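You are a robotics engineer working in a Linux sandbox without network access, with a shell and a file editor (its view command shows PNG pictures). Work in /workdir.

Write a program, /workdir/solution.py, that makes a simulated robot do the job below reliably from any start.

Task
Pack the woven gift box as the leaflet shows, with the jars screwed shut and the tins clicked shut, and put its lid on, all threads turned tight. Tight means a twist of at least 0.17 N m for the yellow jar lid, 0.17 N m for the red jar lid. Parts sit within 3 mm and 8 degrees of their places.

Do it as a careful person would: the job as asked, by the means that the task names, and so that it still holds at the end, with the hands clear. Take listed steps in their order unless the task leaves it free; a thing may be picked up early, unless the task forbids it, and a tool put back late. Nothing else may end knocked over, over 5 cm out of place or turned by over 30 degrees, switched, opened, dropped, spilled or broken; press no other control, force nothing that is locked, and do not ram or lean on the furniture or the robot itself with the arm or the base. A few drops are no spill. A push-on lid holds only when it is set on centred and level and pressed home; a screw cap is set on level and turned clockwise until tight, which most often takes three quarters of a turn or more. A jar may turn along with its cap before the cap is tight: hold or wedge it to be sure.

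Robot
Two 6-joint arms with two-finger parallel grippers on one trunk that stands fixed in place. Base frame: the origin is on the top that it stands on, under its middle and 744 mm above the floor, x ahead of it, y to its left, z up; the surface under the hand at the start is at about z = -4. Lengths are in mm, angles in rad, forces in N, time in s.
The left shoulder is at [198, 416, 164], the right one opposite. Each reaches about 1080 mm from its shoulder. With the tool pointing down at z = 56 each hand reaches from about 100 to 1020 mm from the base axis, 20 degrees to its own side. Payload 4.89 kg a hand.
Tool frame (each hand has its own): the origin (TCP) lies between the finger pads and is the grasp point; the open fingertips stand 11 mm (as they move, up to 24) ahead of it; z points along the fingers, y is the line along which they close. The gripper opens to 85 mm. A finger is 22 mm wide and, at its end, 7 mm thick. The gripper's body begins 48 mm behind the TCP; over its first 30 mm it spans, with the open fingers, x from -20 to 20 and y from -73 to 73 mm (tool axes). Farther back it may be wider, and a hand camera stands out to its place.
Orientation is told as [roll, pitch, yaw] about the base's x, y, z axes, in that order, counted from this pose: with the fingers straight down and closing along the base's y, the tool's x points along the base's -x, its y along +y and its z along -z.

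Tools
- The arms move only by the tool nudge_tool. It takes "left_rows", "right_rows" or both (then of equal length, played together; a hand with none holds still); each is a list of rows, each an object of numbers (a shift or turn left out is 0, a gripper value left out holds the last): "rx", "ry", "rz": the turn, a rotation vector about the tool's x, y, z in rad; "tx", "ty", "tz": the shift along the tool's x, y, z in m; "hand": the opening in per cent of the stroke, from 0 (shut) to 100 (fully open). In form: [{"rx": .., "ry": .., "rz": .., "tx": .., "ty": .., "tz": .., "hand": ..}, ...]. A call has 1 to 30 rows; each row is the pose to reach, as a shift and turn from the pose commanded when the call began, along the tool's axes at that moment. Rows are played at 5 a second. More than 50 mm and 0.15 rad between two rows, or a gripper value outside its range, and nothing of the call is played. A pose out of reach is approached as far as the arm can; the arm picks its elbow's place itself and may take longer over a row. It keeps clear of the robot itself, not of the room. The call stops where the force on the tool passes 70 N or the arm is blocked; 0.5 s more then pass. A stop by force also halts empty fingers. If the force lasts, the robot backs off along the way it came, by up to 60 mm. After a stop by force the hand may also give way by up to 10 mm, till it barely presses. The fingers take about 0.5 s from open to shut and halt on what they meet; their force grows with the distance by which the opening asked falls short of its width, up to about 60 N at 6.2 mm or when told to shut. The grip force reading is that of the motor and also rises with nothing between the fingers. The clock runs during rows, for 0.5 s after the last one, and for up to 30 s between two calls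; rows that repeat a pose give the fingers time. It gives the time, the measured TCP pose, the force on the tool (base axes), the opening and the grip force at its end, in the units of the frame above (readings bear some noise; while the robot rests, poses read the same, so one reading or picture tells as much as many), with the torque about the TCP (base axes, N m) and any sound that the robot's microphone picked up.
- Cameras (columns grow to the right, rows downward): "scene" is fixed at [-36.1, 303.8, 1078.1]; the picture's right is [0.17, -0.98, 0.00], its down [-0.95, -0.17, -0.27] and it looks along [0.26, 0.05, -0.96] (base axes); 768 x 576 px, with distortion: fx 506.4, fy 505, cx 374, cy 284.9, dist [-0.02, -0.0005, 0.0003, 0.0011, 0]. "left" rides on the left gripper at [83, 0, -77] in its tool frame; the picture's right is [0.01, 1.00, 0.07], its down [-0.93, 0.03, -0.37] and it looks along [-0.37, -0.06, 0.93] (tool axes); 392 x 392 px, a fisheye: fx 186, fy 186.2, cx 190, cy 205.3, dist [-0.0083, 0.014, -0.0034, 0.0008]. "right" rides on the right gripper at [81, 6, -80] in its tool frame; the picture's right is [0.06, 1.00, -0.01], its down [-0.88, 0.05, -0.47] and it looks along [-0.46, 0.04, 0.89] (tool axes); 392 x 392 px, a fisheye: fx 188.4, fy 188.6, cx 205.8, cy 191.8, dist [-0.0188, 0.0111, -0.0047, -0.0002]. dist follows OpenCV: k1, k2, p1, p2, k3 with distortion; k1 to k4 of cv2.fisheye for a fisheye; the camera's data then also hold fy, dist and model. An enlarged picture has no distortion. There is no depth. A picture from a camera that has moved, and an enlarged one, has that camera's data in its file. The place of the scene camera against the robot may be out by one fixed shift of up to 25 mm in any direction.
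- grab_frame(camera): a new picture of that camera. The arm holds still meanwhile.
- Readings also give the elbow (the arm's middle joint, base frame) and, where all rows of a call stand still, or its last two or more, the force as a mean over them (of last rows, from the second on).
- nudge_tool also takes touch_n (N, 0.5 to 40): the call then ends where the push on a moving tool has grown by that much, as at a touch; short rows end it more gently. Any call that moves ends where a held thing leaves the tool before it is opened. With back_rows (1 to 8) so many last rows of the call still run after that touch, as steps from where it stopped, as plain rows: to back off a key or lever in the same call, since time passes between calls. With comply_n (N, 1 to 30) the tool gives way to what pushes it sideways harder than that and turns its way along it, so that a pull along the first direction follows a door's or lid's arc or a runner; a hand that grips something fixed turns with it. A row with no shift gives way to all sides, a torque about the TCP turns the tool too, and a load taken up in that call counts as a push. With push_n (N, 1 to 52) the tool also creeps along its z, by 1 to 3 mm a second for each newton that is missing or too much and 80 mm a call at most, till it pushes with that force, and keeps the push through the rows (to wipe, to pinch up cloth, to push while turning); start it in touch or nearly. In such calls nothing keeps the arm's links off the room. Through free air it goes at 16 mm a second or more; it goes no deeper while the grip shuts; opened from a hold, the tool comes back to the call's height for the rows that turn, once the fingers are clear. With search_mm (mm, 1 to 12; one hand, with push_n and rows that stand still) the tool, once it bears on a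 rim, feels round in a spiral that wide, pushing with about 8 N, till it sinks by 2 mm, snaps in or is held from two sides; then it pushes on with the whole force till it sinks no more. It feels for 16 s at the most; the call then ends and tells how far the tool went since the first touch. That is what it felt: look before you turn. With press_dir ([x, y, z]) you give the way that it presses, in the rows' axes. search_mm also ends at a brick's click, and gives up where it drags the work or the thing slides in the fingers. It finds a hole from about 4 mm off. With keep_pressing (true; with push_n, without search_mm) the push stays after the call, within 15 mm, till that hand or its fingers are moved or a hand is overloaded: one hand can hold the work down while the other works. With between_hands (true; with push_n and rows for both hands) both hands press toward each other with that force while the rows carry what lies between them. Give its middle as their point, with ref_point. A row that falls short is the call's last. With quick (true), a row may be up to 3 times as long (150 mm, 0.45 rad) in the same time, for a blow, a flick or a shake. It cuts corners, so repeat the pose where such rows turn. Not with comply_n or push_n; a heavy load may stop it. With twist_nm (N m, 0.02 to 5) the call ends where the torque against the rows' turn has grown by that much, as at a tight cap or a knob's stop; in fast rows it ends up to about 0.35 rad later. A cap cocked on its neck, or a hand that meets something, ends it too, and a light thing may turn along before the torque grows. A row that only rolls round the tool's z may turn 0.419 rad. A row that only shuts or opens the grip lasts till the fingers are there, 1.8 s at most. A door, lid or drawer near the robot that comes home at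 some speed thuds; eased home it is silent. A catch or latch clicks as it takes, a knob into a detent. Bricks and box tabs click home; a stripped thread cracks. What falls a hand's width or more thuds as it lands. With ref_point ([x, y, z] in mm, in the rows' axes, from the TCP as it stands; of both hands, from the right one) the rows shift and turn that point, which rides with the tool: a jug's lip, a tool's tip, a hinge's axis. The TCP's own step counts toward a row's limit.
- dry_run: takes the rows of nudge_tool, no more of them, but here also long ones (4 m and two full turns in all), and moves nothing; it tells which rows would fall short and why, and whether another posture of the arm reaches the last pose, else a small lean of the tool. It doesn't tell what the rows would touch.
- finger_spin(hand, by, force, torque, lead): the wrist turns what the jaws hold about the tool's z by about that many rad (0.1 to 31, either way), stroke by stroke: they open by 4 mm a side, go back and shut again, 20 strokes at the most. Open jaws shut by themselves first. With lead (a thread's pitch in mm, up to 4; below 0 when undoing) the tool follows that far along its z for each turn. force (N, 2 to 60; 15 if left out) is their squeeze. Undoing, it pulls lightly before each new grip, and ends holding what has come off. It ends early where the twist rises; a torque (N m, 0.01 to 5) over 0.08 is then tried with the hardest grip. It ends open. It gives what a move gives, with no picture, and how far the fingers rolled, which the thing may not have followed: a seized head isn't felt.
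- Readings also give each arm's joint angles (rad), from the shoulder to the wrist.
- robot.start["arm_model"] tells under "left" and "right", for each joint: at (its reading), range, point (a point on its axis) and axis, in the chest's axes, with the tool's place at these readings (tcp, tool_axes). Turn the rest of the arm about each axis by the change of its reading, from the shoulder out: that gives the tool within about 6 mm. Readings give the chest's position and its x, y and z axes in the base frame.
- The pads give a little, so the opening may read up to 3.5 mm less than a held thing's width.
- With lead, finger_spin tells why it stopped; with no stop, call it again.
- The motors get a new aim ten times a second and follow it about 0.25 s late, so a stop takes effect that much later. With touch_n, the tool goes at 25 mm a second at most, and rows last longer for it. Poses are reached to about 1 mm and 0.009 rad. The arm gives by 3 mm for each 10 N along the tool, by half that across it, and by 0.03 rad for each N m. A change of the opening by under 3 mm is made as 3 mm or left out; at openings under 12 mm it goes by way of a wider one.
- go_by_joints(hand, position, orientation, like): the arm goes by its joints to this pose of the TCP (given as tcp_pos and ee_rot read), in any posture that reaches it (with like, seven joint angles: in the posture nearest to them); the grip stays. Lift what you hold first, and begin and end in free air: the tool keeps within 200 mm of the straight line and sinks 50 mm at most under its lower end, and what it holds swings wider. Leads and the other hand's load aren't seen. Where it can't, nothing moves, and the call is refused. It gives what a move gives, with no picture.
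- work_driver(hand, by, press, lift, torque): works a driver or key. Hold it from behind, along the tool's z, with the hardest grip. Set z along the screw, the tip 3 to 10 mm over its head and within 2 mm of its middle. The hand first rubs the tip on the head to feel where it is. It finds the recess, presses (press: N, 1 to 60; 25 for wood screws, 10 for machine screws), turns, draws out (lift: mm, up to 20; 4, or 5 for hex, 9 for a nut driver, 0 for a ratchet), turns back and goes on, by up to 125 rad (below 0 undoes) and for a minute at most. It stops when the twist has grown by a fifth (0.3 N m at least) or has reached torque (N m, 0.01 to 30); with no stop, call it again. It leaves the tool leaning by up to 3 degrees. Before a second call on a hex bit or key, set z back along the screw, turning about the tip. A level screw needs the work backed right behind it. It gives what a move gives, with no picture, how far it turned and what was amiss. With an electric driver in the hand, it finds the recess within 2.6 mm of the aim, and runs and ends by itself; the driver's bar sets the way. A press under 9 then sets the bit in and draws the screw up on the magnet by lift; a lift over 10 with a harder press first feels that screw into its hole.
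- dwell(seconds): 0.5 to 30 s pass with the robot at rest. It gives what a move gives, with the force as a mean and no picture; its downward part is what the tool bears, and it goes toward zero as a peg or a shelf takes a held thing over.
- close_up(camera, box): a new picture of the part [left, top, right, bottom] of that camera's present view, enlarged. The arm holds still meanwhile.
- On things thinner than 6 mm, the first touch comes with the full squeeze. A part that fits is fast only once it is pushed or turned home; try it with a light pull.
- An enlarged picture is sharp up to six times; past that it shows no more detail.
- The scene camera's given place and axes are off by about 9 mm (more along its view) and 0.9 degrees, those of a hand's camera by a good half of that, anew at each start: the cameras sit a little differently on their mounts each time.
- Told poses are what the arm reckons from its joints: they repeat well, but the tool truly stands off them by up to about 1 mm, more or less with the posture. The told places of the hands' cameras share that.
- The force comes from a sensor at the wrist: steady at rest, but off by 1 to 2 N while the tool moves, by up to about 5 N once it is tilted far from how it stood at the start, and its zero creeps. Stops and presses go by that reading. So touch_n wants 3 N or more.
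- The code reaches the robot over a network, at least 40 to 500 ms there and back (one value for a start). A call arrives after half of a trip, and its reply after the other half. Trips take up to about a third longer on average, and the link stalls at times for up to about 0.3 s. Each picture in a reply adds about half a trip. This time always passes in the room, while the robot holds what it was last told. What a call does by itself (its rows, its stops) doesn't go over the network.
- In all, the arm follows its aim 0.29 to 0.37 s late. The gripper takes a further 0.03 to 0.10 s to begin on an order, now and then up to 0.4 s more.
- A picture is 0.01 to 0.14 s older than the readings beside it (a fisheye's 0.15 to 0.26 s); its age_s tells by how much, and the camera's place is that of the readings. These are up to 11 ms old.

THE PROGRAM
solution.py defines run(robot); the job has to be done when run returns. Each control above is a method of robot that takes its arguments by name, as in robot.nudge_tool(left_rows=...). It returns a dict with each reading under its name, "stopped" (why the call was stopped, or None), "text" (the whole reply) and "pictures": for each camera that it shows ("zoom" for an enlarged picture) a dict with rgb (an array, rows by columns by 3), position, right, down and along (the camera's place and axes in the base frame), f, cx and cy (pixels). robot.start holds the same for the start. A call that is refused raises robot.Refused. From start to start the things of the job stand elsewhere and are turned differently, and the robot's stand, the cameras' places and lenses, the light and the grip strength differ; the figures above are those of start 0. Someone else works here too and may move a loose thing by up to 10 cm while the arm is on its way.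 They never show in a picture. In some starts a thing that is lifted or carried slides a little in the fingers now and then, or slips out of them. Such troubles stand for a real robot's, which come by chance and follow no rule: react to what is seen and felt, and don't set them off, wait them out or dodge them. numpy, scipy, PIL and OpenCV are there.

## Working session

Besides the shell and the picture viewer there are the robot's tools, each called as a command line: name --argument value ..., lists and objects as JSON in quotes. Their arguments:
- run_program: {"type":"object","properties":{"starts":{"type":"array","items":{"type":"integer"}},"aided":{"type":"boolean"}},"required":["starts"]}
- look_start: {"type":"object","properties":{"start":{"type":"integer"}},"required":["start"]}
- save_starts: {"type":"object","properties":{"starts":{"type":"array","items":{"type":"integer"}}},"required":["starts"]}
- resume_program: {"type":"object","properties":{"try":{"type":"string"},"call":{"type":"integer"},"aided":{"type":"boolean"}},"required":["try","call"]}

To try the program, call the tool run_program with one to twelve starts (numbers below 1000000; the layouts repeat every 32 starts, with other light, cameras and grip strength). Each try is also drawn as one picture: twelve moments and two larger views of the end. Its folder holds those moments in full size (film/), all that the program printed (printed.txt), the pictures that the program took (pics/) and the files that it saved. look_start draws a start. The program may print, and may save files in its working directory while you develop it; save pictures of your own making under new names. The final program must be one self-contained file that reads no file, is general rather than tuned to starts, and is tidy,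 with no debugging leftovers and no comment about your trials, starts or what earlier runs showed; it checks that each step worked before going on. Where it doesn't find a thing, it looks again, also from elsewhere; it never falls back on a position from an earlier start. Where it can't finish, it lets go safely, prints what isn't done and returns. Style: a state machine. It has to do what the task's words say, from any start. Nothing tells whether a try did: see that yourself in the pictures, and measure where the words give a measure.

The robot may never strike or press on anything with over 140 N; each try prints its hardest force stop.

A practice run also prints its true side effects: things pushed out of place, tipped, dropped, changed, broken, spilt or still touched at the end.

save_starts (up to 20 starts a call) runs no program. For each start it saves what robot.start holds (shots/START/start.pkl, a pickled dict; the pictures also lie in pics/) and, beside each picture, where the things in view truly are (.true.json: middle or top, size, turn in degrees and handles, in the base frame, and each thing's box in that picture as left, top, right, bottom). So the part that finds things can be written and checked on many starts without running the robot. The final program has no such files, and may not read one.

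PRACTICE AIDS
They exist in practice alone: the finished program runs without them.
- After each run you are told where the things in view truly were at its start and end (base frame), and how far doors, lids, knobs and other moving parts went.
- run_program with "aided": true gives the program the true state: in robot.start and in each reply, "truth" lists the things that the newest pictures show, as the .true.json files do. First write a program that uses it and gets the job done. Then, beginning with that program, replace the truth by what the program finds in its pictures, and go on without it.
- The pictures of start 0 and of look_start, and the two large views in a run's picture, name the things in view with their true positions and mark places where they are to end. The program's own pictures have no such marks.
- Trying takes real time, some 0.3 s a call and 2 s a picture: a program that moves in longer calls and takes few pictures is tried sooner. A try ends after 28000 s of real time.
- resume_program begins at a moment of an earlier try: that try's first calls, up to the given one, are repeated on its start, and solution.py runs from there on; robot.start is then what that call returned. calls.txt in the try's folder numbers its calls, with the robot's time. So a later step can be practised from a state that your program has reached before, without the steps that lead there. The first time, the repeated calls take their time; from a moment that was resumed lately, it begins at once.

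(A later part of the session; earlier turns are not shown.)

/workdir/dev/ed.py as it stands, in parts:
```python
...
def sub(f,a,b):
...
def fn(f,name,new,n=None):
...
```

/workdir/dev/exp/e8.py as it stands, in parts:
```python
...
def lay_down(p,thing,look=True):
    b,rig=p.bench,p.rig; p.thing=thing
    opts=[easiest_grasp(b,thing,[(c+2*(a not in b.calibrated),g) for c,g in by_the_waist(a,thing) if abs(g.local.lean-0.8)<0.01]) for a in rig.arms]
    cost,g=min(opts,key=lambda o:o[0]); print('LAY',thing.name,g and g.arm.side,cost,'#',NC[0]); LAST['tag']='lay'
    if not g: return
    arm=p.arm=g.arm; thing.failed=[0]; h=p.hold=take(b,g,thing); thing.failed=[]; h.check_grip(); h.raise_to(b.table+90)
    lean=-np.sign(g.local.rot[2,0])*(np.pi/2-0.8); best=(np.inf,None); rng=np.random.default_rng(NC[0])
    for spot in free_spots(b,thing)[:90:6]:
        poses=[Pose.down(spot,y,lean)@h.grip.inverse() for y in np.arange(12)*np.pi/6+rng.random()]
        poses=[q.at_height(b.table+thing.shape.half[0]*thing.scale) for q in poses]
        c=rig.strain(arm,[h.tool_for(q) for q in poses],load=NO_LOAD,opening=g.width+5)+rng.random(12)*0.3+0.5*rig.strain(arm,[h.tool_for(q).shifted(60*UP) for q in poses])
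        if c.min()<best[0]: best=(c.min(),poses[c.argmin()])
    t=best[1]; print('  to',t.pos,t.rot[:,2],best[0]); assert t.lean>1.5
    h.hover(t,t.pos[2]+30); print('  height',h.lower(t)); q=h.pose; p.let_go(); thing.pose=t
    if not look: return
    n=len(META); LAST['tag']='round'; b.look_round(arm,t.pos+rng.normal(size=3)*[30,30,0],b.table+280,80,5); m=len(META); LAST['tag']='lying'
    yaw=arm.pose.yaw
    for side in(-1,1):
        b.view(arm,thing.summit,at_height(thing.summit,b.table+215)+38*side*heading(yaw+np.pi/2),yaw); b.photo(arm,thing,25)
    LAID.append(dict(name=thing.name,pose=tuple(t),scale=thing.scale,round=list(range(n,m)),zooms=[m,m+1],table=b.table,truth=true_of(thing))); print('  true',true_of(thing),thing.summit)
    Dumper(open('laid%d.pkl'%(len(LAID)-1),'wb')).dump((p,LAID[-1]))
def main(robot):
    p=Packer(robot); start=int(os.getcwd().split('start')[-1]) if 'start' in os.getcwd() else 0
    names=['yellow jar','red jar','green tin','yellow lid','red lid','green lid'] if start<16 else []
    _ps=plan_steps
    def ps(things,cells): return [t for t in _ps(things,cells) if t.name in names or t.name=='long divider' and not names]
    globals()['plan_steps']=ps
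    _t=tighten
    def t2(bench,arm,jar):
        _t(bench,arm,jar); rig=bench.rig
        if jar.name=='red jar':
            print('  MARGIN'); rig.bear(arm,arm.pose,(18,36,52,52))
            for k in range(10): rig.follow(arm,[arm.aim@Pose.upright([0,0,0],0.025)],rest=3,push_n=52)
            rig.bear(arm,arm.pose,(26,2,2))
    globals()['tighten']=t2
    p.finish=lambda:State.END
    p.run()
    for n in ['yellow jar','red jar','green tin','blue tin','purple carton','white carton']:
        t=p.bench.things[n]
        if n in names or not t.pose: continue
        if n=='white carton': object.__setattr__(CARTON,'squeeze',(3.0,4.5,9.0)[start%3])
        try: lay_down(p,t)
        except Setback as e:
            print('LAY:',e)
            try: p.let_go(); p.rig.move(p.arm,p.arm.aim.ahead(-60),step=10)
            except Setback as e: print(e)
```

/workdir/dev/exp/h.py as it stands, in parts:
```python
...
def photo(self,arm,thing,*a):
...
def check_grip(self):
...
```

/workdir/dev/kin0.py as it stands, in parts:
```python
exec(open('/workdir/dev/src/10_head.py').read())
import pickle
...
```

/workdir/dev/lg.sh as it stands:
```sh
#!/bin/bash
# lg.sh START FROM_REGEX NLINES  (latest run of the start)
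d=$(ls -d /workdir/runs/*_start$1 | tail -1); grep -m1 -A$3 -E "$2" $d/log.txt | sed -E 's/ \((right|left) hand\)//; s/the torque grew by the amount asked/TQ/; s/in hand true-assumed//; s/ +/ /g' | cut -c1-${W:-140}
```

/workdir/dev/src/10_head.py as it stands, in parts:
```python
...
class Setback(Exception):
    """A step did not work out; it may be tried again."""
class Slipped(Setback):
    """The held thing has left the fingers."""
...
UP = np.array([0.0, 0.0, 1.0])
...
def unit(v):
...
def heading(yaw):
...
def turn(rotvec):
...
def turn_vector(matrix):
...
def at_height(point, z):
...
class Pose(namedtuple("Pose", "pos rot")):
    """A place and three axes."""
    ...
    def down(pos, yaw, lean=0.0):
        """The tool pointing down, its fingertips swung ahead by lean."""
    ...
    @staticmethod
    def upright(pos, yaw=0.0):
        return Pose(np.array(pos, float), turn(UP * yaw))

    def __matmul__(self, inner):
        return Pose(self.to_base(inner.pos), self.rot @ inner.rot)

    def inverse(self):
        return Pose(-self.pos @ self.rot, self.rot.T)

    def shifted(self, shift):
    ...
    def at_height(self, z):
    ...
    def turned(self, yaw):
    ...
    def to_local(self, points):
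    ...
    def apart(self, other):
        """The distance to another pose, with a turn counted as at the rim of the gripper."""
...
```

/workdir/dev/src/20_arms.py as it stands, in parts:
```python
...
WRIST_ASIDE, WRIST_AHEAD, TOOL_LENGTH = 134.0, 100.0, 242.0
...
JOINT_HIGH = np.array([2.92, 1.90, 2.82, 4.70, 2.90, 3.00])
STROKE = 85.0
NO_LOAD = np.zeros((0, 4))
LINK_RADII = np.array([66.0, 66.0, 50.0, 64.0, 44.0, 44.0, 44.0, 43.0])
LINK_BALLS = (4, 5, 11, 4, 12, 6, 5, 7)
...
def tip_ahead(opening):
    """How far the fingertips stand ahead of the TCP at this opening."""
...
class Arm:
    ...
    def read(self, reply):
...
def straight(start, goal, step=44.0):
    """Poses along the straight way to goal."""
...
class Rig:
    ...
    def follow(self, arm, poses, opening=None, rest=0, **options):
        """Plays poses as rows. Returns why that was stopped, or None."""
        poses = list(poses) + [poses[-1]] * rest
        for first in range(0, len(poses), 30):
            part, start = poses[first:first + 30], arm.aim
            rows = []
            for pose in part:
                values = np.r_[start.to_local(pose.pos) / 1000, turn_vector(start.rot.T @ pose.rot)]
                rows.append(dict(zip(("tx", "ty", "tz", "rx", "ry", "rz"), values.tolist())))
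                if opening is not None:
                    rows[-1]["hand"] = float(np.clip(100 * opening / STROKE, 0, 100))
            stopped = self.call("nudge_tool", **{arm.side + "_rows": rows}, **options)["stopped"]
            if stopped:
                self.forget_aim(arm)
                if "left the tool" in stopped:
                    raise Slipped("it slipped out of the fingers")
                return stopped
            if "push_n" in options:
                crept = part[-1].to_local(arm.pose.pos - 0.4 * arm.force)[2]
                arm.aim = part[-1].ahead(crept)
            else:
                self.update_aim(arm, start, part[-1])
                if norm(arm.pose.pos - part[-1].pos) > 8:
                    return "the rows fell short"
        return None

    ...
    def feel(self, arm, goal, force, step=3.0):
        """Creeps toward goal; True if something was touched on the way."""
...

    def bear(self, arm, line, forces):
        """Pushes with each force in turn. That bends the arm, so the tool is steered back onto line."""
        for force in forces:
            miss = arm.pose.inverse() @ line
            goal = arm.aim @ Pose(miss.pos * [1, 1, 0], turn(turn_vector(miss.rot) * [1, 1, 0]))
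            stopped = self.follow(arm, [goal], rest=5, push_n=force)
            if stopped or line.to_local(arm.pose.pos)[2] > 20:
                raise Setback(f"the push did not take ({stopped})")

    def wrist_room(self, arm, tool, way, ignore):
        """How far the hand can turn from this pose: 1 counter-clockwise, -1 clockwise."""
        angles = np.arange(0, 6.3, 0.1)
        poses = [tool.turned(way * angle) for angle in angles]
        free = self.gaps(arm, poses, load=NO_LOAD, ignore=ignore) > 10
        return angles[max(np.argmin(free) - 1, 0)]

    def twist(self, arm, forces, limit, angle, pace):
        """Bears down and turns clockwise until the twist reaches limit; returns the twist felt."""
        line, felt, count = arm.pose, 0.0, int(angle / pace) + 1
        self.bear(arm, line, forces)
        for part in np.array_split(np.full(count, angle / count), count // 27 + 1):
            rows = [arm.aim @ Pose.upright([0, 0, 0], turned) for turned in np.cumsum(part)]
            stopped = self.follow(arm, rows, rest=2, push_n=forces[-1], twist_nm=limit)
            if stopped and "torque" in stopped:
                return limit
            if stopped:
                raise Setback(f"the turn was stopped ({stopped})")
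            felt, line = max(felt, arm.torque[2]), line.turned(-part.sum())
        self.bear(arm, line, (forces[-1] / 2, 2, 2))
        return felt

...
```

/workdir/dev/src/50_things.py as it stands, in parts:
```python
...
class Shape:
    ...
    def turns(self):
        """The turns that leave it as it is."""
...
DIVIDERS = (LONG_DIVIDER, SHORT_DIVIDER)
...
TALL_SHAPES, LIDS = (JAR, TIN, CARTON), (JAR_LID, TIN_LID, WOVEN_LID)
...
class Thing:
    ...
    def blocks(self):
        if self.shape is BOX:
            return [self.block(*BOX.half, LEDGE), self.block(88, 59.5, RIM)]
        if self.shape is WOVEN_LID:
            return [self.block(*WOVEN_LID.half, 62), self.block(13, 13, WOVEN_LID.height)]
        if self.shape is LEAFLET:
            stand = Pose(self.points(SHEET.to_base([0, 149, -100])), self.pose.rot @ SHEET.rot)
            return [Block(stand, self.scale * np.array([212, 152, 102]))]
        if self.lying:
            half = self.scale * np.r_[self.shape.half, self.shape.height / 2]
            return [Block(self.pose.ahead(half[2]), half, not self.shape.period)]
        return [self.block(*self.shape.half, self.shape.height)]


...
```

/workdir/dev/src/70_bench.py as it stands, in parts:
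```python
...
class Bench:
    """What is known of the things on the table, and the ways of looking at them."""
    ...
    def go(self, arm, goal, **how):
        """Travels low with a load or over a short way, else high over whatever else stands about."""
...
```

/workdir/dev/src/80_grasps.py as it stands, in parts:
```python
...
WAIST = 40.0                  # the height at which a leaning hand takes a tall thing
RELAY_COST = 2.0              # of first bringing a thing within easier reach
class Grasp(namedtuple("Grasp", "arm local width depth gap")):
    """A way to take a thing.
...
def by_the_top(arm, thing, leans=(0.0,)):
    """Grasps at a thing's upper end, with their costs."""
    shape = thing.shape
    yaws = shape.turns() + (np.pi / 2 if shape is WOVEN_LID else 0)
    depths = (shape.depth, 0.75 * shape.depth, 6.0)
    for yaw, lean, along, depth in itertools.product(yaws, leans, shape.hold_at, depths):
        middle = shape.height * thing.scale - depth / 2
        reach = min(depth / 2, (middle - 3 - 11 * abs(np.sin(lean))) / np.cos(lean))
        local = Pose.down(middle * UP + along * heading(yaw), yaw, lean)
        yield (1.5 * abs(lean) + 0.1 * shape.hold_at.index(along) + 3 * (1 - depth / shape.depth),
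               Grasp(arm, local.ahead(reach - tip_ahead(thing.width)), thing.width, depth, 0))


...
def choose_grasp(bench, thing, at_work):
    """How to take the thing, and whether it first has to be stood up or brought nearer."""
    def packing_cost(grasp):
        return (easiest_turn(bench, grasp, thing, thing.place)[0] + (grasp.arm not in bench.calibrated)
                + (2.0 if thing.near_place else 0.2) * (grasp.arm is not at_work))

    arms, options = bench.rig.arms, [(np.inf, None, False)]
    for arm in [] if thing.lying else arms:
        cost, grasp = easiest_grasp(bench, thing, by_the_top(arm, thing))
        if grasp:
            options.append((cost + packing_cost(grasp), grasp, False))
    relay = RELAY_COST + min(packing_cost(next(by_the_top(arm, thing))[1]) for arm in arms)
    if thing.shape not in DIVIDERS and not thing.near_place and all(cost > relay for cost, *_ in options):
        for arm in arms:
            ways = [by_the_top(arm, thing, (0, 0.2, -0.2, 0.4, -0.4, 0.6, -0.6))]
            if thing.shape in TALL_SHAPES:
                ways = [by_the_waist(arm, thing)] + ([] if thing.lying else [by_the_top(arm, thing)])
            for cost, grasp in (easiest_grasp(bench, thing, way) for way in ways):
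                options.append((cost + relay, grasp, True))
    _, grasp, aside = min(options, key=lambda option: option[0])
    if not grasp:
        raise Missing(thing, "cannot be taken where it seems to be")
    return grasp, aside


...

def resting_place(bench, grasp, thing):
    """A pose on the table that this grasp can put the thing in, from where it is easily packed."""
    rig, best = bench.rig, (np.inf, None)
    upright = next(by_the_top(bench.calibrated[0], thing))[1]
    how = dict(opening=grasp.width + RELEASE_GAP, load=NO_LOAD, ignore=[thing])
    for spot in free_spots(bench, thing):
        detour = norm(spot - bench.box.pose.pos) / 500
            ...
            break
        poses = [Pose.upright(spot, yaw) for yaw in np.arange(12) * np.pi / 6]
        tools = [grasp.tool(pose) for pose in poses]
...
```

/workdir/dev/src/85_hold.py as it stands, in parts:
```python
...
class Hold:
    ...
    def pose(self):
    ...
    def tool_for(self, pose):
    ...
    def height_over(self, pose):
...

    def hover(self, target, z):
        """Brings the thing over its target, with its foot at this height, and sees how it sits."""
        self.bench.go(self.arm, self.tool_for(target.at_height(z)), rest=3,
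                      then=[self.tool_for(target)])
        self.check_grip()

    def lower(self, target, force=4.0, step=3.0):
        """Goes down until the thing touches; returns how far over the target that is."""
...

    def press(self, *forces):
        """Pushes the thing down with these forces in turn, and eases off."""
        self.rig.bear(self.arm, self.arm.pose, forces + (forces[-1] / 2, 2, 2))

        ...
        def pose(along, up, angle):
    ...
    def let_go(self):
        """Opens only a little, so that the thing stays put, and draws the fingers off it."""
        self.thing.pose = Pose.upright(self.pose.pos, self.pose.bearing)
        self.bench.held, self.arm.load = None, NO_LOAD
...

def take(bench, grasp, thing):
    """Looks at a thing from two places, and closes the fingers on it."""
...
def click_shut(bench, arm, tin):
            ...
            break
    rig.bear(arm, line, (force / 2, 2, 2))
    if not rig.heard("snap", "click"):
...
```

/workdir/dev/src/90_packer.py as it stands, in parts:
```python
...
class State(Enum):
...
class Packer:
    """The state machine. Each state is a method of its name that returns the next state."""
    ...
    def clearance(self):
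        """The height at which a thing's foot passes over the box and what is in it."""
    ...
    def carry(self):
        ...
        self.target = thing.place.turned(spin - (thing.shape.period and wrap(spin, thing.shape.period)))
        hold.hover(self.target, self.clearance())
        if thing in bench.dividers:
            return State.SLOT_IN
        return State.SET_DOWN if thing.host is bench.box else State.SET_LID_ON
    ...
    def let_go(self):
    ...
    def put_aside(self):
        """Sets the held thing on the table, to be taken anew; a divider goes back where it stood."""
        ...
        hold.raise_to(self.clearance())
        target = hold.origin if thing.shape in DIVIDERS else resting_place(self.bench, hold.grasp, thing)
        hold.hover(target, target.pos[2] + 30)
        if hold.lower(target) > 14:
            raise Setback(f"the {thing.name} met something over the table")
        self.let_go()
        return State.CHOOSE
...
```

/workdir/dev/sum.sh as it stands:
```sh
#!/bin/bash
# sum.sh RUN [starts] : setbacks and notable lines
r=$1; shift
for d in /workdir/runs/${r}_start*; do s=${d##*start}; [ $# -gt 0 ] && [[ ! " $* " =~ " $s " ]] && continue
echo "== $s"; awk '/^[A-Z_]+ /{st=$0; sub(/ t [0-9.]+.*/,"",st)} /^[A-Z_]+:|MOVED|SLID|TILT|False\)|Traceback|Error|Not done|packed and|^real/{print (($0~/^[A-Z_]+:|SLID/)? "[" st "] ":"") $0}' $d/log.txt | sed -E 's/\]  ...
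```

```bash
cd /workdir && tail -12 runs/022_start16/log.txt | cut -c1-200; W=150 dev/sum.sh 022 5; W=130 dev/lg.sh 5 "SET_LID_ON yellow" 22;  W=130 dev/lg.sh 5 "SET_LID_ON red" 50
```

```text
Traceback (most recent call last):
  File "solution.py", line 2298, in run
    try: globals().get('main',_run)(robot)
         ~~~~~~~~~~~~~~~~~~~~~~~~~~^^^^^^^
  File "solution.py", line 2344, in main
    try: lay_down(p,t)
         ~~~~~~~~^^^^^
  File "solution.py", line 2315, in lay_down
    t=best[1]; print('  to',t.pos,t.rot[:,2],best[0]); assert t.lean>1.5
                                                              ^^^^^^^^^^
AssertionError
real 325 cpu 24 clock 284.0
== 5
[CARRY red lid left # 248] the red lid does not sit right in the fingers
[PUT_ASIDE red lid left # 256] the red lid does not sit right in the fingers
   ...x5
[PUT_ASIDE red lid left # 275] it slipped out of the fingers
   m35 red lid [435.8  67.8  -2.0] d [ -6.2 -10.2   0.0] sup 0.08 0.12 err [ 6.8 41.8  0.5] TILT 180
[GRASP red lid left # 280] the red lid is not where it was last seen
   find red lid [0.28] [429.2  25.8 -12.5] err [  0.2  -0.2 -10.0] TILT 180
   m36 red lid [429.0  25.2 -12.5] d [-0.2 -0.6  0.0] sup 0.61 0.63 err [ -0.0  -0.8 -10.0] TILT 180
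   ...x1
[CARRY red lid right # 303]    grip w 40.8/40.9 F 39 first [0.0 0.0 0.0] sup 0.83 SLID [-5.8  0.0 -4.0]
[FASTEN red lid right # 319] it slipped out of the fingers
   => [('red jar', [3.64, -0.03, 0.0], False)]
[FASTEN green lid left # 402] it slipped out of the fingers
   ...x4
   => [('green tin', [8.36, -0.36, 0.0], False)]
  MOVED green tin lid [345.0, 263.0, 70.0] [354.0, 260.0, 70.0] 0
Traceback (most recent call last):
AttributeError: 'NoneType' object has no attribute 'pos'
real 1208 cpu 42 clock 1006.8
SET_LID_ON yellow lid left # 209 t 423.4
 # 211 touch_n=4.0 row 21: touch [297.2 264.8 93.1] yaw 2.83 lean [-4 0] F [0 1 0] T -0.02 w 40.8
 # 212 push_n=12 [297.6 264.4 92.9] yaw 2.83 lean [-1 2] F [-1 1 10] T -0.02 w 40.8
 # 213 push_n=12 [297.5 264.8 92.9] yaw 2.83 lean [ 1 -2] F [ 0 0 12] T -0.02 w 40.8
 # 214 push_n=12 twist_nm=0.09 [297.6 264.8 91.4] yaw -0.18 lean [ 2 -3] F [ 1 0 11] T -0.01 w 40.8
 # 215 push_n=12 twist_nm=0.09 [297.7 264.6 90.1] yaw -3.06 lean [1 0] F [ 1 1 13] T 0.0 w 40.8
FASTEN yellow lid left # 220 t 455.8
 m21 yellow jar [296.0 265.0 3.5] d [-0.6 0.2 -0.2] sup 0.93 0.92 err [0.0 0.0 0.5] 
 # 227 touch_n=4 row 12: touch [295.6 265.2 102.5] yaw 2.29 lean [-1 1] F [0 1 1] T 0.0 w 28.8
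 # 228 push_n=18 [297.3 265.1 101.9] yaw 2.29 lean [-1 1] F [-2 1 15] T 0.0 w 29.5
 # 229 push_n=36 [297.4 264.9 101.5] yaw 2.29 lean [6 0] F [-2 1 34] T -0.01 w 28.3
 # 230 push_n=52 [296.9 265.0 101.3] yaw 2.29 lean [8 0] F [ 0 0 50] T -0.01 w 28.3
 # 231 push_n=52 [296.8 264.9 101.3] yaw 2.29 lean [3 2] F [ 3 0 52] T 0.0 w 28.3
 # 232 push_n=52 twist_nm=0.26 row 20: TQ [296.3 264.7 102.2] yaw 1.26 lean [5 2] F [-1 1 4] T -0.05 w 26.4
CHECK yellow lid left # 233 t 492.5
 m22 box [321.3 206.3 -0.7] d [-0.8 -0.4 -0.2] sup 0.92 0.84 err [0.3 0.3 1.3] 
 m23 yellow jar [296.4 263.8 2.8] d [ 1.0 -0.9 -0.6] sup 0.92 0.86 err [ 0.4 -0.2 -0.3] 
 => [('yellow jar', [1.22, -0.54, 0.0], True)]
GRASP red lid left # 239 t 498.0 yaw -1.6 lean 0.0 [10, 18] False
 m24 red lid [391.7 345.1 -2.0] d [ 0.5 -0.5 0.0] sup 0.98 0.98 err [0.7 0.1 0.5] 
 m25 red lid [391.8 345.0 -1.3] d [ 0.1 -0.0 0.6] sup 0.98 0.97 err [0.8 0.0 1.1] 
 h26 [-0.0 -1.0 0.5] tilt 0 w 40.8/40.9 42.8
 grip w 40.8/40.9 F 43 first [-0.3 0.0 -0.4] sup 0.98 
SET_LID_ON red lid right # 311 t 645.2
 # 313 touch_n=4.0 row 25: touch [292.4 155.9 97.6] yaw -2.37 lean [1 1] F [1 0 0] T 0.01 w 40.8
 # 314 push_n=12 [292.4 156.4 97.4] yaw -2.37 lean [3 0] F [ 1 -2 11] T 0.01 w 40.8
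 # 315 push_n=12 [292.5 156.0 97.5] yaw -2.37 lean [3 6] F [ 1 0 12] T 0.01 w 40.8
 # 316 push_n=12 twist_nm=0.09 [293.8 156.2 97.6] yaw 0.90 lean [2 6] F [ 2 1 12] T 0.0 w 40.8
 # 317 push_n=12 twist_nm=0.09 row 19: TQ [293.7 156.3 97.9] yaw -1.56 lean [4 0] F [1 1 1] T -0.01 w 40.8
FASTEN red lid right # 319 t 676.6
 m41 red jar [289.7 155.8 2.1] d [-4.2 5.4 0.4] sup 0.65 0.63 err [ 3.7 5.8 -1.0] 
 # 326 touch_n=4 row 8: touch [289.6 155.8 113.6] yaw -2.34 lean [-1 -5] F [1 0 1] T 0.02 w 29.3
 # 327 push_n=18 [290.2 156.3 112.7] yaw -2.34 lean [ 1 -1] F [ 0 -1 15] T 0.01 w 29.5
 # 328 push_n=36 [290.9 156.9 112.0] yaw -2.34 lean [2 2] F [ 0 -2 34] T 0.01 w 28.3
 # 329 push_n=52 [290.9 157.4 111.7] yaw -2.34 lean [2 0] F [ 0 -1 50] T 0.0 w 28.3
 # 330 push_n=52 [289.7 156.6 111.8] yaw -2.34 lean [4 0] F [ 2 1 52] T 0.01 w 28.3
 # 331 push_n=52 twist_nm=0.26 row 3: TQ [289.7 156.5 113.3] yaw -2.38 lean [ 0 -2] F [ 1 -1 5] T -0.02 w 26.4
 MARGIN
 # 332 push_n=18 [290.4 157.8 112.8] yaw -2.37 lean [0 0] F [ 0 -2 16] T -0.01 w 26.4
 # 333 push_n=36 [290.2 157.6 112.1] yaw -2.37 lean [5 7] F [ 0 -1 34] T 0.0 w 27.1
 # 334 push_n=52 [290.3 157.6 111.7] yaw -2.37 lean [ 4 -1] F [-1 1 51] T 0.0 w 28.3
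 # 335 push_n=52 [290.4 157.1 111.6] yaw -2.37 lean [ 1 -1] F [ 1 1 52] T 0.0 w 28.3
 # 336 push_n=52 [290.4 156.7 111.6] yaw -2.40 lean [-3 -1] F [ 1 0 52] T -0.01 w 28.3
 # 337 push_n=52 [290.6 156.6 111.6] yaw -2.42 lean [-2 0] F [ 0 0 52] T 0.0 w 28.3
 # 338 push_n=52 [290.6 157.0 111.5] yaw -2.45 lean [ 0 -2] F [ 1 -1 52] T 0.01 w 28.3
 # 339 push_n=52 [290.6 157.2 111.5] yaw -2.47 lean [-3 -3] F [ 1 -1 52] T 0.0 w 28.3
 # 340 push_n=52 [290.6 157.1 111.5] yaw -2.50 lean [-2 -1] F [ 1 0 52] T 0.0 w 28.3
 # 341 push_n=52 [290.2 156.8 111.5] yaw -2.52 lean [0 0] F [ 1 0 51] T 0.01 w 28.3
 # 342 push_n=52 [290.5 156.8 111.5] yaw -2.54 lean [-5 -1] F [ 0 0 53] T -0.01 w 28.3
 # 343 push_n=52 [290.5 156.9 111.5] yaw -2.57 lean [-1 -1] F [ 1 -1 52] T 0.0 w 28.3
 # 344 push_n=52 [290.8 157.0 111.4] yaw -2.59 lean [-5 -3] F [ 0 0 52] T 0.0 w 28.8
 # 345 push_n=52 [290.1 156.9 111.5] yaw -2.62 lean [-1 0] F [ 2 0 52] T 0.01 w 28.8
 # 346 push_n=26 [289.8 155.5 112.2] yaw -2.62 lean [-4 -2] F [ 2 2 31] T 0.0 w 26.9
 # 349 row 3: the held thing left the tool [289.5 156.1 125.7] yaw -2.62 lean [-5 0] F [ 1 0 -1] T -0.02 w 29.3
FASTEN: it slipped out of the fingers
CHECK red lid right # 349 t 737.8
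 m42 box [320.4 205.4 -2.1] d [-0.9 -1.0 -1.4] sup 0.98 0.96 err [-0.6 0.4 -0.1] 
 m43 red jar [291.6 150.7 1.9] d [ 3.2 -4.4 1.2] sup 0.63 0.63 err [ 5.6 0.7 -1.2] 
 => [('red jar', [3.64, -0.03, 0.0], False)]
GRASP red jar right # 356 t 745.6 yaw 1.5 lean 0.0 [10, 18] False
 m44 red jar [290.9 156.2 1.9] d [-0.6 5.5 0.0] sup 0.47 0.49 err [ 4.9 6.2 -1.2] 
 m45 red jar [292.0 152.8 3.3] d [ 1.1 -3.3 1.4] sup 0.67 0.65 err [6.0 2.8 0.2] 
 grip w 41.3/40.9 F 38 
SET_DOWN red jar right # 365 t 763.7
 # 367 touch_n=4.0 row 4: touch [288.3 149.7 91.7] yaw 1.50 lean [-3 -1] F [0 0 1] T 0.0 w 41.3
CHECK red jar right # 369 t 770.5
 m46 box [320.0 205.8 -1.9] d [-0.3 0.4 0.1] sup 0.99 0.98 err [-1.0 0.8 0.0] 
 m47 red jar [287.2 150.1 3.9] d [-0.5 -0.4 0.6] sup 0.58 0.55 err [1.2 0.1 0.8] 
 => [('red jar', [1.04, 1.84, 0.0], True)]
GRASP green lid left # 376 t 778.5 yaw -1.8 lean 0.0 [10, 18] False
 m48 green lid [588.1 588.9 -2.0] d [ 0.7 -0.7 0.0] sup 0.98 0.98 err [ 0.1 -0.1 0.5] 
 m49 green lid [588.2 588.9 -1.5] d [ 0.1 -0.0 0.5] sup 0.99 0.98 err [ 0.2 -0.1 1.0] 
 h50 [-0.2 -0.8 0.5] tilt 0 w 42.0/41.9 38.9
 grip w 42.0/41.9 F 39 first [ 0.3 0.0 -0.8] sup 0.88 
```

```bash
cd /workdir && W=130 dev/lg.sh 5 "CARRY red lid" 12; W=130 dev/lg.sh 5 "PUT_ASIDE red lid left # 275" 3;  W=130 dev/lg.sh 5 "SET_LID_ON green" 34; cat dev/hv.py; python3 dev/hv.py 4 5:26,28,29,36,37,38,40,41
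```

```text
CARRY red lid left # 248 t 516.6
 m27 red jar [288.6 151.3 2.1] d [-0.2 -0.3 -0.8] sup 0.78 0.67 err [-0.4 0.3 -1.0] 
 h28 [ -1.7 0.4 -44.9] tilt 2 w 41.5/40.9 29.3
 grip w 41.5/40.9 F 29 first [-0.3 0.0 -0.4] sup 0.33 
CARRY: the red lid does not sit right in the fingers
dump failed Can't get local object 'main.<locals>.<lambda>'
PUT_ASIDE red lid left # 256 t 534.9
 h29 [ -0.9 0.6 -44.3] tilt 2 w 41.5/40.9 29.2
 grip w 41.5/40.9 F 29 first [-0.3 0.0 -0.4] sup 0.11 
PUT_ASIDE: the red lid does not sit right in the fingers
PUT_ASIDE red lid left # 260 t 547.1
 h30 [ -0.9 1.1 -45.1] tilt 2 w 41.5/40.9 29.0
 grip w 41.5/40.9 F 29 first [-0.3 0.0 -0.4] sup 0.13 
PUT_ASIDE red lid left # 275 t 575.9
 h34 [ -1.3 0.2 -44.7] tilt 2 w 42.0/40.9 28.6
 grip w 42.0/40.9 F 29 first [-0.3 0.0 -0.4] sup 0.22 
PUT_ASIDE: the red lid does not sit right in the fingers
SET_LID_ON green lid left # 394 t 816.4
 # 396 touch_n=4.0 row 26: touch [353.2 260.5 91.1] yaw -0.08 lean [-1 3] F [1 1 1] T 0.01 w 42.0
FASTEN green lid left # 402 t 836.3
 m53 green tin [353.0 261.3 3.7] d [-0.5 0.6 1.0] sup 0.99 0.98 err [1.0 0.3 0.6] 
 # 408 touch_n=4 row 12: touch [353.4 261.4 103.3] yaw 0.26 lean [0 0] F [0 1 1] T 0.02 w 30.0
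 # 409 push_n=15 [353.5 261.2 102.5] yaw 0.26 lean [ 4 -1] F [ 0 1 13] T 0.01 w 30.5
 # 410 push_n=26 [354.6 261.3 101.9] yaw 0.26 lean [ 5 -1] F [-1 1 25] T 0.02 w 30.7
 # 411 push_n=36 [354.6 261.2 101.8] yaw 0.26 lean [ 3 -2] F [ 0 1 35] T 0.0 w 28.8
 # 412 push_n=45 snap [354.4 261.1 100.9] yaw 0.26 lean [ 0 -1] F [ 0 1 44] T 0.01 w 28.8
 # 413 push_n=22.5 [352.8 261.7 101.2] yaw 0.26 lean [ 1 -3] F [ 5 0 25] T 0.02 w 28.3
 # 414 push_n=2 row 6: the held thing left the tool [351.0 261.2 102.2] yaw 0.26 lean [-7 2] F [2 1 5] T 0.0 w 30.0
FASTEN: it slipped out of the fingers
FASTEN green lid left # 415 t 862.1
 m54 green tin [350.6 261.6 2.7] d [-2.3 0.3 -1.0] sup 0.99 0.98 err [ 0.6 0.6 -0.4] 
 # 421 touch_n=4 row 12: touch [350.9 261.7 102.1] yaw 0.53 lean [-1 2] F [0 2 1] T 0.02 w 30.5
 # 422 push_n=15 [351.6 261.3 101.3] yaw 0.53 lean [0 3] F [-1 2 13] T 0.02 w 30.5
 # 423 push_n=26 [352.0 261.5 101.1] yaw 0.52 lean [ 1 -1] F [-1 1 26] T 0.02 w 28.3
 # 424 push_n=13.0 [350.7 261.6 101.7] yaw 0.52 lean [4 2] F [ 3 0 14] T 0.02 w 27.6
 # 425 push_n=2 row 5: the held thing left the tool [349.3 262.2 102.1] yaw 0.53 lean [-4 3] F [2 0 5] T 0.02 w 30.0
FASTEN: it slipped out of the fingers
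FASTEN green lid left # 426 t 883.1
 m55 green tin [349.1 262.2 2.6] d [-1.5 0.6 -0.1] sup 0.98 0.96 err [ 0.1 0.2 -0.5] 
 # 432 touch_n=4 row 12: touch [348.8 262.3 101.9] yaw 0.52 lean [2 2] F [1 1 2] T 0.03 w 30.5
 # 433 push_n=15 [349.3 262.0 101.4] yaw 0.53 lean [5 0] F [ 0 1 13] T 0.02 w 30.5
 # 434 push_n=26 [350.3 262.2 101.3] yaw 0.52 lean [7 1] F [-1 0 25] T 0.0 w 28.1
 # 435 push_n=13.0 [348.7 262.2 101.8] yaw 0.53 lean [4 2] F [ 4 0 14] T 0.01 w 27.6
 # 436 push_n=2 row 6: the held thing left the tool [347.5 263.0 102.1] yaw 0.53 lean [-2 4] F [1 0 4] T 0.01 w 30.5
FASTEN: it slipped out of the fingers
FASTEN green lid left # 437 t 904.2
 m56 green tin [347.8 262.6 2.7] d [-1.3 0.4 0.1] sup 0.98 0.96 err [-0.2 0.6 -0.4] 
 # 443 touch_n=4 row 12: touch [347.8 262.3 102.0] yaw 0.52 lean [ 0 -2] F [0 0 2] T 0.0 w 30.5
 # 444 push_n=15 [348.6 262.2 101.5] yaw 0.52 lean [ 1 -1] F [-1 1 13] T 0.0 w 30.5
 # 445 push_n=26 [348.7 262.6 101.4] yaw 0.52 lean [ 9 -2] F [-1 0 25] T 0.0 w 28.1
 # 446 push_n=13.0 [348.2 262.3 101.8] yaw 0.52 lean [-2 -3] F [ 2 1 14] T 0.01 w 27.6
 # 447 push_n=2 row 6: the held thing left the tool [346.5 262.1 102.3] yaw 0.52 lean [-10 -3] F [1 1 3] T 0.02 w 30.0
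import sys; sys.path.insert(0,'/workdir/dev')
from lib import *
def meas(s):
    d=rundir(s); P,T,cams=load2(d); M=pickle.load(open(d+'/meas.pkl','rb')); return {p.index:p for p in P},M
if __name__=='__main__':
    ims=[];lab=[]
    for a in sys.argv[2:]:
        s,ks=a.split(':'); P,M=meas(int(s) if s.isdigit() else s)
        for k in ks.split(','):
            m=M[int(k)]
            for i in m['pics']:
                p=P[i]; ims.append(draw(p,globals()[m['shape']].edges.placed(Pose(*m['prior']),m['scale']))); lab.append(f"{s}:{k} {m['name']}")
    sheet(ims,int(sys.argv[1]),labels=lab)
```

View /workdir/v/a.png

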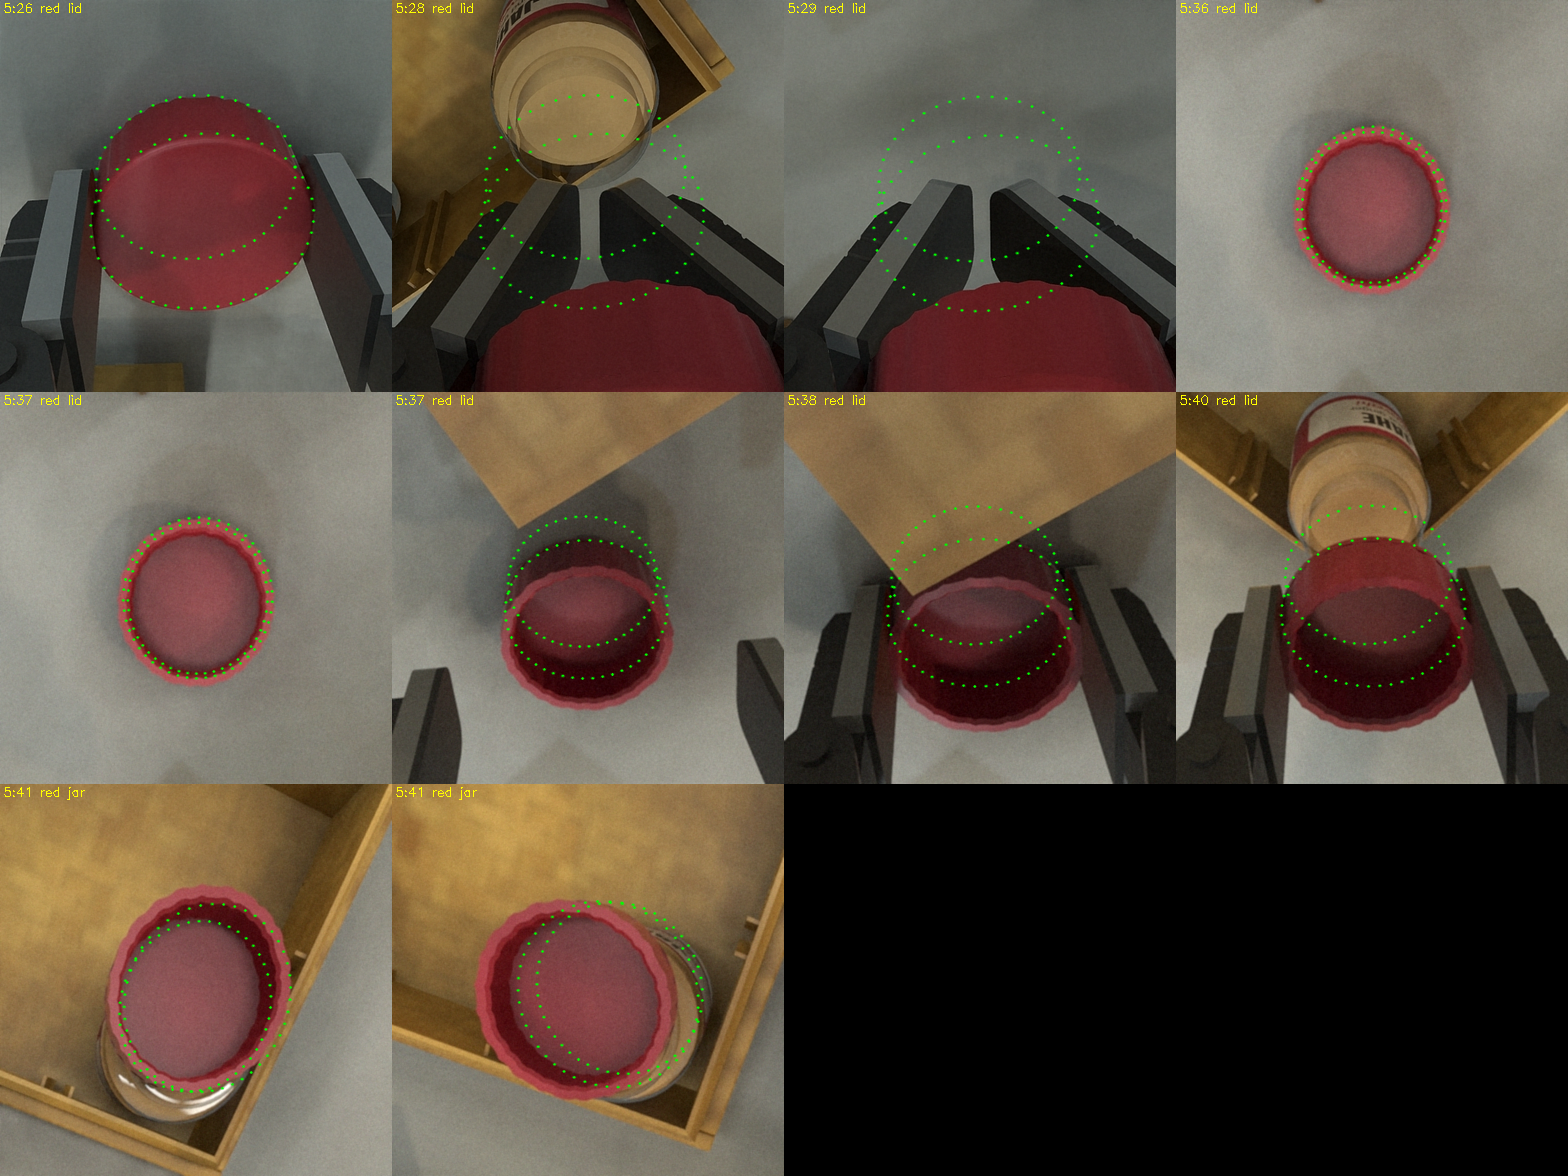

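```bash
cd /workdir
cat > /tmp/p.py <<'E'
exec(open('/workdir/dev/ed.py').read())
f='10_head.py'
fn(f,'upright','''
    def upright(pos, yaw=0.0):
        return Pose(np.array(pos, float), turn(UP * yaw))

    @staticmethod
    def tipped(pos, yaw, tips):
        """A thing that has been tipped over toward yaw so many times."""
        return Pose(np.array(pos, float), turn(UP * yaw) @ turn([0, tips * np.pi / 2, 0]))
''')
fn(f,'lean','''
    def tips(self):
        """0 for a thing that stands, 1 for one on its side, 2 for one upside down."""
        return 1 - round(self.rot[2, 2])

    def at_rest(self):
        """The nearest pose in which a thing rests on level ground."""
        ahead = self.rot @ turn([0, -self.tips * np.pi / 2, 0])[:, 0]
        if self.tips == 1:
            ahead = self.rot[:, 2]
        return Pose.tipped(self.pos, np.arctan2(ahead[1], ahead[0]), self.tips)

    @property
    def lean(self):
        """The angle between the z axis and the vertical."""
        return np.arccos(min(abs(self.rot[2, 2]), 1.0))
''')
sub(f,'''        ahead = self.rot @ turn([0, -self.tips * np.pi / 2, 0])[:, 0]
        if self.tips == 1:
            ahead = self.rot[:, 2]
''','''        ahead = self.rot @ turn([0, -self.tips * np.pi / 2, 0])[:, 0]
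''')
f='20_arms.py'
sub(f,'''        for first in range(0, len(poses), 30):
            part, start = poses[first:first + 30], arm.aim
''','''        while poses:
            part, poses, start = poses[:30], poses[30:], arm.aim
''')
sub(f,'''                if "left the tool" in stopped:
                    raise Slipped("it slipped out of the fingers")
                return stopped
            if "push_n" in options:''','''                if "left the tool" not in stopped:
                    return stopped
                if len(arm.load):
                    raise Slipped("it slipped out of the fingers")
                poses = part[np.argmin([pose.apart(arm.aim) for pose in part]):] + poses
            elif "push_n" in options:''')
fn(f,'bear','''
    def bear(self, arm, line, forces):
        """Pushes down with each force in turn. That bends the wrist, so it is steered back onto line."""
        ahead = heading(arm.mirror * arm.joints[0])
        for force in forces:
            bend = WRIST_GIVE * (force - arm.force[2])
            bent = Pose(arm.pose.pos + bend * TOOL_LENGTH * ahead,
                        turn(bend * np.cross(ahead, UP)) @ arm.pose.rot)
            miss = bent.inverse() @ line
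            goal = arm.aim @ Pose(miss.pos * [1, 1, 0], turn(turn_vector(miss.rot) * [1, 1, 0]))
            stopped = self.follow(arm, straight(arm.aim, goal, 1.0), rest=4, push_n=force)
            if stopped or line.to_local(arm.pose.pos)[2] > 20:
                raise Setback(f"the push did not take ({stopped})")

    def ease_off(self, arm):
        """Takes the load off a tool that pushes, without moving it."""
        self.follow(arm, straight(arm.aim, arm.pose, 4.0), rest=1)
''')
sub(f,"        self.bear(arm, line, (forces[-1] / 2, 2, 2))\n        return felt","        self.ease_off(arm)\n        return felt")
sub(f,'''        line, felt, count = arm.pose, 0.0, int(angle / pace) + 1
        self.bear(arm, line, forces)''','''        felt, count = 0.0, int(angle / pace) + 1
        self.bear(arm, arm.pose, forces)''')
sub(f,"felt, line = max(felt, arm.torque[2]), line.turned(-part.sum())","felt = max(felt, arm.torque[2])")
sub(f,"STROKE = 85.0\n","STROKE = 85.0\nWRIST_GIVE = 3.0e-4           # rad for each N that the tool pushes down\n")
f='50_things.py'
fn(f,'lying','''
    def edges(self):
        return self.shape.edges
''')
sub(f,"        if self.lying:","        if self.pose.tips:")
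f='80_grasps.py'
sub(f,'''        middle = shape.height * thing.scale - depth / 2
        reach = min(depth / 2, (middle - 3 - 11 * abs(np.sin(lean))) / np.cos(lean))
        local = Pose.down(middle * UP + along * heading(yaw), yaw, lean)
''','''        corner = 11 * lean        # a leaning finger meets the thing nearer to its lower corner
        z = max(shape.height * thing.scale - depth, 3 + (11 - abs(corner)) * abs(np.sin(lean)))
        local = (Pose.down(z * UP + along * heading(yaw), yaw, lean)
                 @ Pose.upright([-corner, 0, -tip_ahead(thing.width)]))
''')
sub(f,'''        yield (1.5 * abs(lean) + 0.1 * shape.hold_at.index(along) + 3 * (1 - depth / shape.depth),
               Grasp(arm, local.ahead(reach - tip_ahead(thing.width)), thing.width, depth, 0))''','''        yield (0.1 * shape.hold_at.index(along) + 3 * (1 - depth / shape.depth),
               Grasp(arm, local, thing.width, depth, 0))''')
fn(f,'by_the_waist','''
def by_the_waist(arm, thing, leans):
    """Leaning grasps round a tall thing's body, with their costs."""
    width = 2 * thing.shape.half[0] * thing.scale
    for yaw, lean in itertools.product(thing.shape.turns(), leans):
        local = Pose.down(WAIST * thing.scale * UP, yaw, lean).ahead(9 - tip_ahead(width))
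        yield 0.0, Grasp(arm, local, width, 48, 0)


def leaning(arm, thing):
    """Grasps that reach further than upright ones, or that can tip a fallen thing up."""
    shape, tips = thing.shape, thing.pose.tips
    leans = np.outer((0.62, 0.79, 0.95) if tips else (0.25, 0.5, 0.75), (1, -1)).ravel()
    for cost, grasp in (by_the_waist if shape in TALL_SHAPES else by_the_top)(arm, thing, leans):
        if tips == 2:
            grasp = grasp._replace(local=Pose.tipped(shape.height * thing.scale * UP, 0, 2) @ grasp.local)
        tool = grasp.tool(thing.pose)
        if tool.rot[2, 2] < 0 and abs(tool.rot[2, 1]) < 0.6:
            yield cost + 1.5 * max(grasp.local.lean, tool.lean) + abs(tool.rot[2, 1]), grasp
''')
sub(f,"[] if thing.lying else arms","[] if thing.pose.tips else arms")
sub(f,'''        for arm in arms:
            ways = [by_the_top(arm, thing, (0, 0.2, -0.2, 0.4, -0.4, 0.6, -0.6))]
            if thing.shape in TALL_SHAPES:
                ways = [by_the_waist(arm, thing)] + ([] if thing.lying else [by_the_top(arm, thing)])
            for cost, grasp in (easiest_grasp(bench, thing, way) for way in ways):
                options.append((cost + relay, grasp, True))
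''','''        for arm in arms:
            cost, grasp = easiest_grasp(bench, thing, leaning(arm, thing))
            options.append((cost + relay, grasp, True))
''')
sub(f,'''    for arm in [] if thing.pose.tips else arms:
        cost, grasp = easiest_grasp(bench, thing, by_the_top(arm, thing))
        if grasp:
            options.append((cost + packing_cost(grasp), grasp, False))
    relay = RELAY_COST + min(packing_cost(next(by_the_top(arm, thing))[1]) for arm in arms)
    if thing.shape not in DIVIDERS and not thing.near_place and all(cost > relay for cost, *_ in options):
''','''    relay = RELAY_COST + min(packing_cost(next(by_the_top(arm, thing))[1]) for arm in arms)
    if thing.shape in DIVIDERS or thing.near_place:
        relay = np.inf
    for arm in [] if thing.pose.tips else arms:
        cost, grasp = easiest_grasp(bench, thing, by_the_top(arm, thing))
        if grasp:
            options += [(cost + packing_cost(grasp), grasp, False), (cost + relay, grasp, True)]
    if all(cost > relay for cost, _, _ in options):
''')
sub(f,'''def resting_place(bench, grasp, thing):
    """A pose on the table that this grasp can put the thing in, from where it is easily packed."""
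    rig, best = bench.rig, (np.inf, None)
''','''def resting_place(bench, grasp, thing, origin):
    """A pose on the table that this grasp can put the thing in, from where it is easily taken.

    What was upside down gets only as far as onto its side.
    """
    rig, best, stance = bench.rig, (np.inf, None), Pose.upright([0, 0, 0])
    if origin.tips == 2:
        hinge = unit(np.cross(UP, grasp.tool(origin).rot[:, 2]))
        stance = Pose(thing.shape.half[0] * thing.scale * UP, turn(hinge * np.pi / 2) @ origin.rot)
''')
sub(f,"[Pose.upright(spot, yaw) for yaw in","[Pose.upright(spot, yaw) @ stance for yaw in")
f='85_hold.py'
sub(f,"Pose.upright(self.pose.pos, self.pose.bearing)","self.pose.at_rest()")
fn(f,'hover','''
    def hover(self, target, z):
        """Brings the thing over its target, with its foot at this height."""
        self.bench.go(self.arm, self.tool_for(target.at_height(z)), then=[self.tool_for(target)], rest=3)
''')
sub(f,'''    def press(self''','''    def put_down(self, target):
        """Sets the thing on the table. If nothing touches there, the fingers are as near to it."""
        self.hover(target, target.pos[2] + 30)
        self.rig.feel(self.arm, self.tool_for(target.shifted(-3 * UP)), 4)
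        if self.height_over(target) > 22:
            self.arm.barred.append(self.tool_for(target))
            raise Setback(f"the {self.thing.name} met something over the table")

    def press(self''')
sub(f,"        self.rig.bear(self.arm, self.arm.pose, forces + (forces[-1] / 2, 2, 2))","        self.rig.bear(self.arm, self.arm.pose, forces)\n        self.rig.ease_off(self.arm)")
sub(f,"    rig.bear(arm, line, (force / 2, 2, 2))","    rig.ease_off(arm)")
f='90_packer.py'
sub(f,'''        hold.hover(self.target, self.clearance())
''','''        hold.hover(self.target, self.clearance())
        hold.check_grip()
''')
sub(f,'''        target = hold.origin if thing.shape in DIVIDERS else resting_place(self.bench, hold.grasp, thing)
        hold.hover(target, target.pos[2] + 30)
        if hold.lower(target) > 14:
            raise Setback(f"the {thing.name} met something over the table")
''','''        hold.put_down(hold.origin if thing.shape in DIVIDERS
                      else resting_place(self.bench, hold.grasp, thing, hold.origin))
''')
e='/workdir/dev/exp/e8.py'
sub(e,"by_the_waist(a,thing) if abs(g.local.lean-0.8)<0.01","leaning(a,thing) if abs(g.local.lean-0.77)<0.03")
sub(e,"lean=-np.sign(g.local.rot[2,0])*(np.pi/2-0.8)","lean=np.sign(g.local.rot[2,0])*(np.pi/2-g.local.lean)")
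sub(e,"p.let_go(); thing.pose=t\n    if not look: return\n","p.let_go(); shoot(p,thing)\ndef shoot(p,thing):\n    b,arm,t=p.bench,p.arm,thing.pose\n")
sub(e,"    p.finish=lambda:State.END\n","    Packer.finish=lambda self:State.END\n")
sub(e,"['yellow jar','red jar','green tin','blue tin','purple carton','white carton']:","['yellow jar','red jar','green tin','blue tin','purple carton','white carton',('yellow lid','red lid')[start%2],('green lid','blue lid')[start//2%2]]:")
sub(e,"        try: lay_down(p,t)\n","        try:\n            lay_down(p,t)\n            if 'lid' in n: flip(p,t)\n")
sub(e,"def main(robot):\n",'''_m2=Bench.measure
Bench.measure=lambda self,pictures,thing,*a,**k: None if thing.pose.tips and BLIND else _m2(self,pictures,thing,*a,**k)
BLIND=True
def flip(p,thing):
    b=p.bench; F=Pose.tipped(thing.shape.height*thing.scale*UP,0,2); thing.pose=(thing.pose@F).at_rest(); print('FLIP',thing.name,'#',NC[0])
    g=easiest_grasp(b,thing,leaning(p.arm,thing))[1]; thing.failed=[0]; h=p.hold=take(b,g,thing); thing.failed=[]; h.check_grip(); p.put_aside()
    thing.pose=(thing.pose@F).at_rest(); shoot(p,thing)
    b.go(p.arm,Pose.down(thing.summit+47*UP,p.arm.pose.yaw),rest=3); b.photo(p.arm,thing)
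def main(robot):
''')
E
python3 /tmp/p.py; dev/build.sh dev/exp/h.py dev/exp/e8.py; python3 - <<'E'
exec(open('/workdir/dev/lib.py').read())
for tips in range(3):
    p=Pose.tipped([0,0,0],0.7,tips); q=(p@Pose([0,0,0],turn([0.02,0.01,0.0]))).at_rest(); print(q.tips,q.apart(p))
o=Pose.tipped([0,0,0],0.3,2); tool=Pose.down([0,0,0],1.0,0.79); hinge=unit(np.cross(UP,tool.rot[:,2])); print(tool.rot[:,2],turn(hinge*np.pi/2)@tool.rot[:,2])
ahead=heading(0.0); print(turn(0.01*np.cross(ahead,UP))@-UP)
E
```

```text
2407 solution.py
0 0.00500004164513853
1 1.0000333319998183
2 0.005000041645135347
[ 0.38  0.6  -0.7 ] [-0.38 -0.59 -0.71]
[ 0.01  0.   -1.  ]
```

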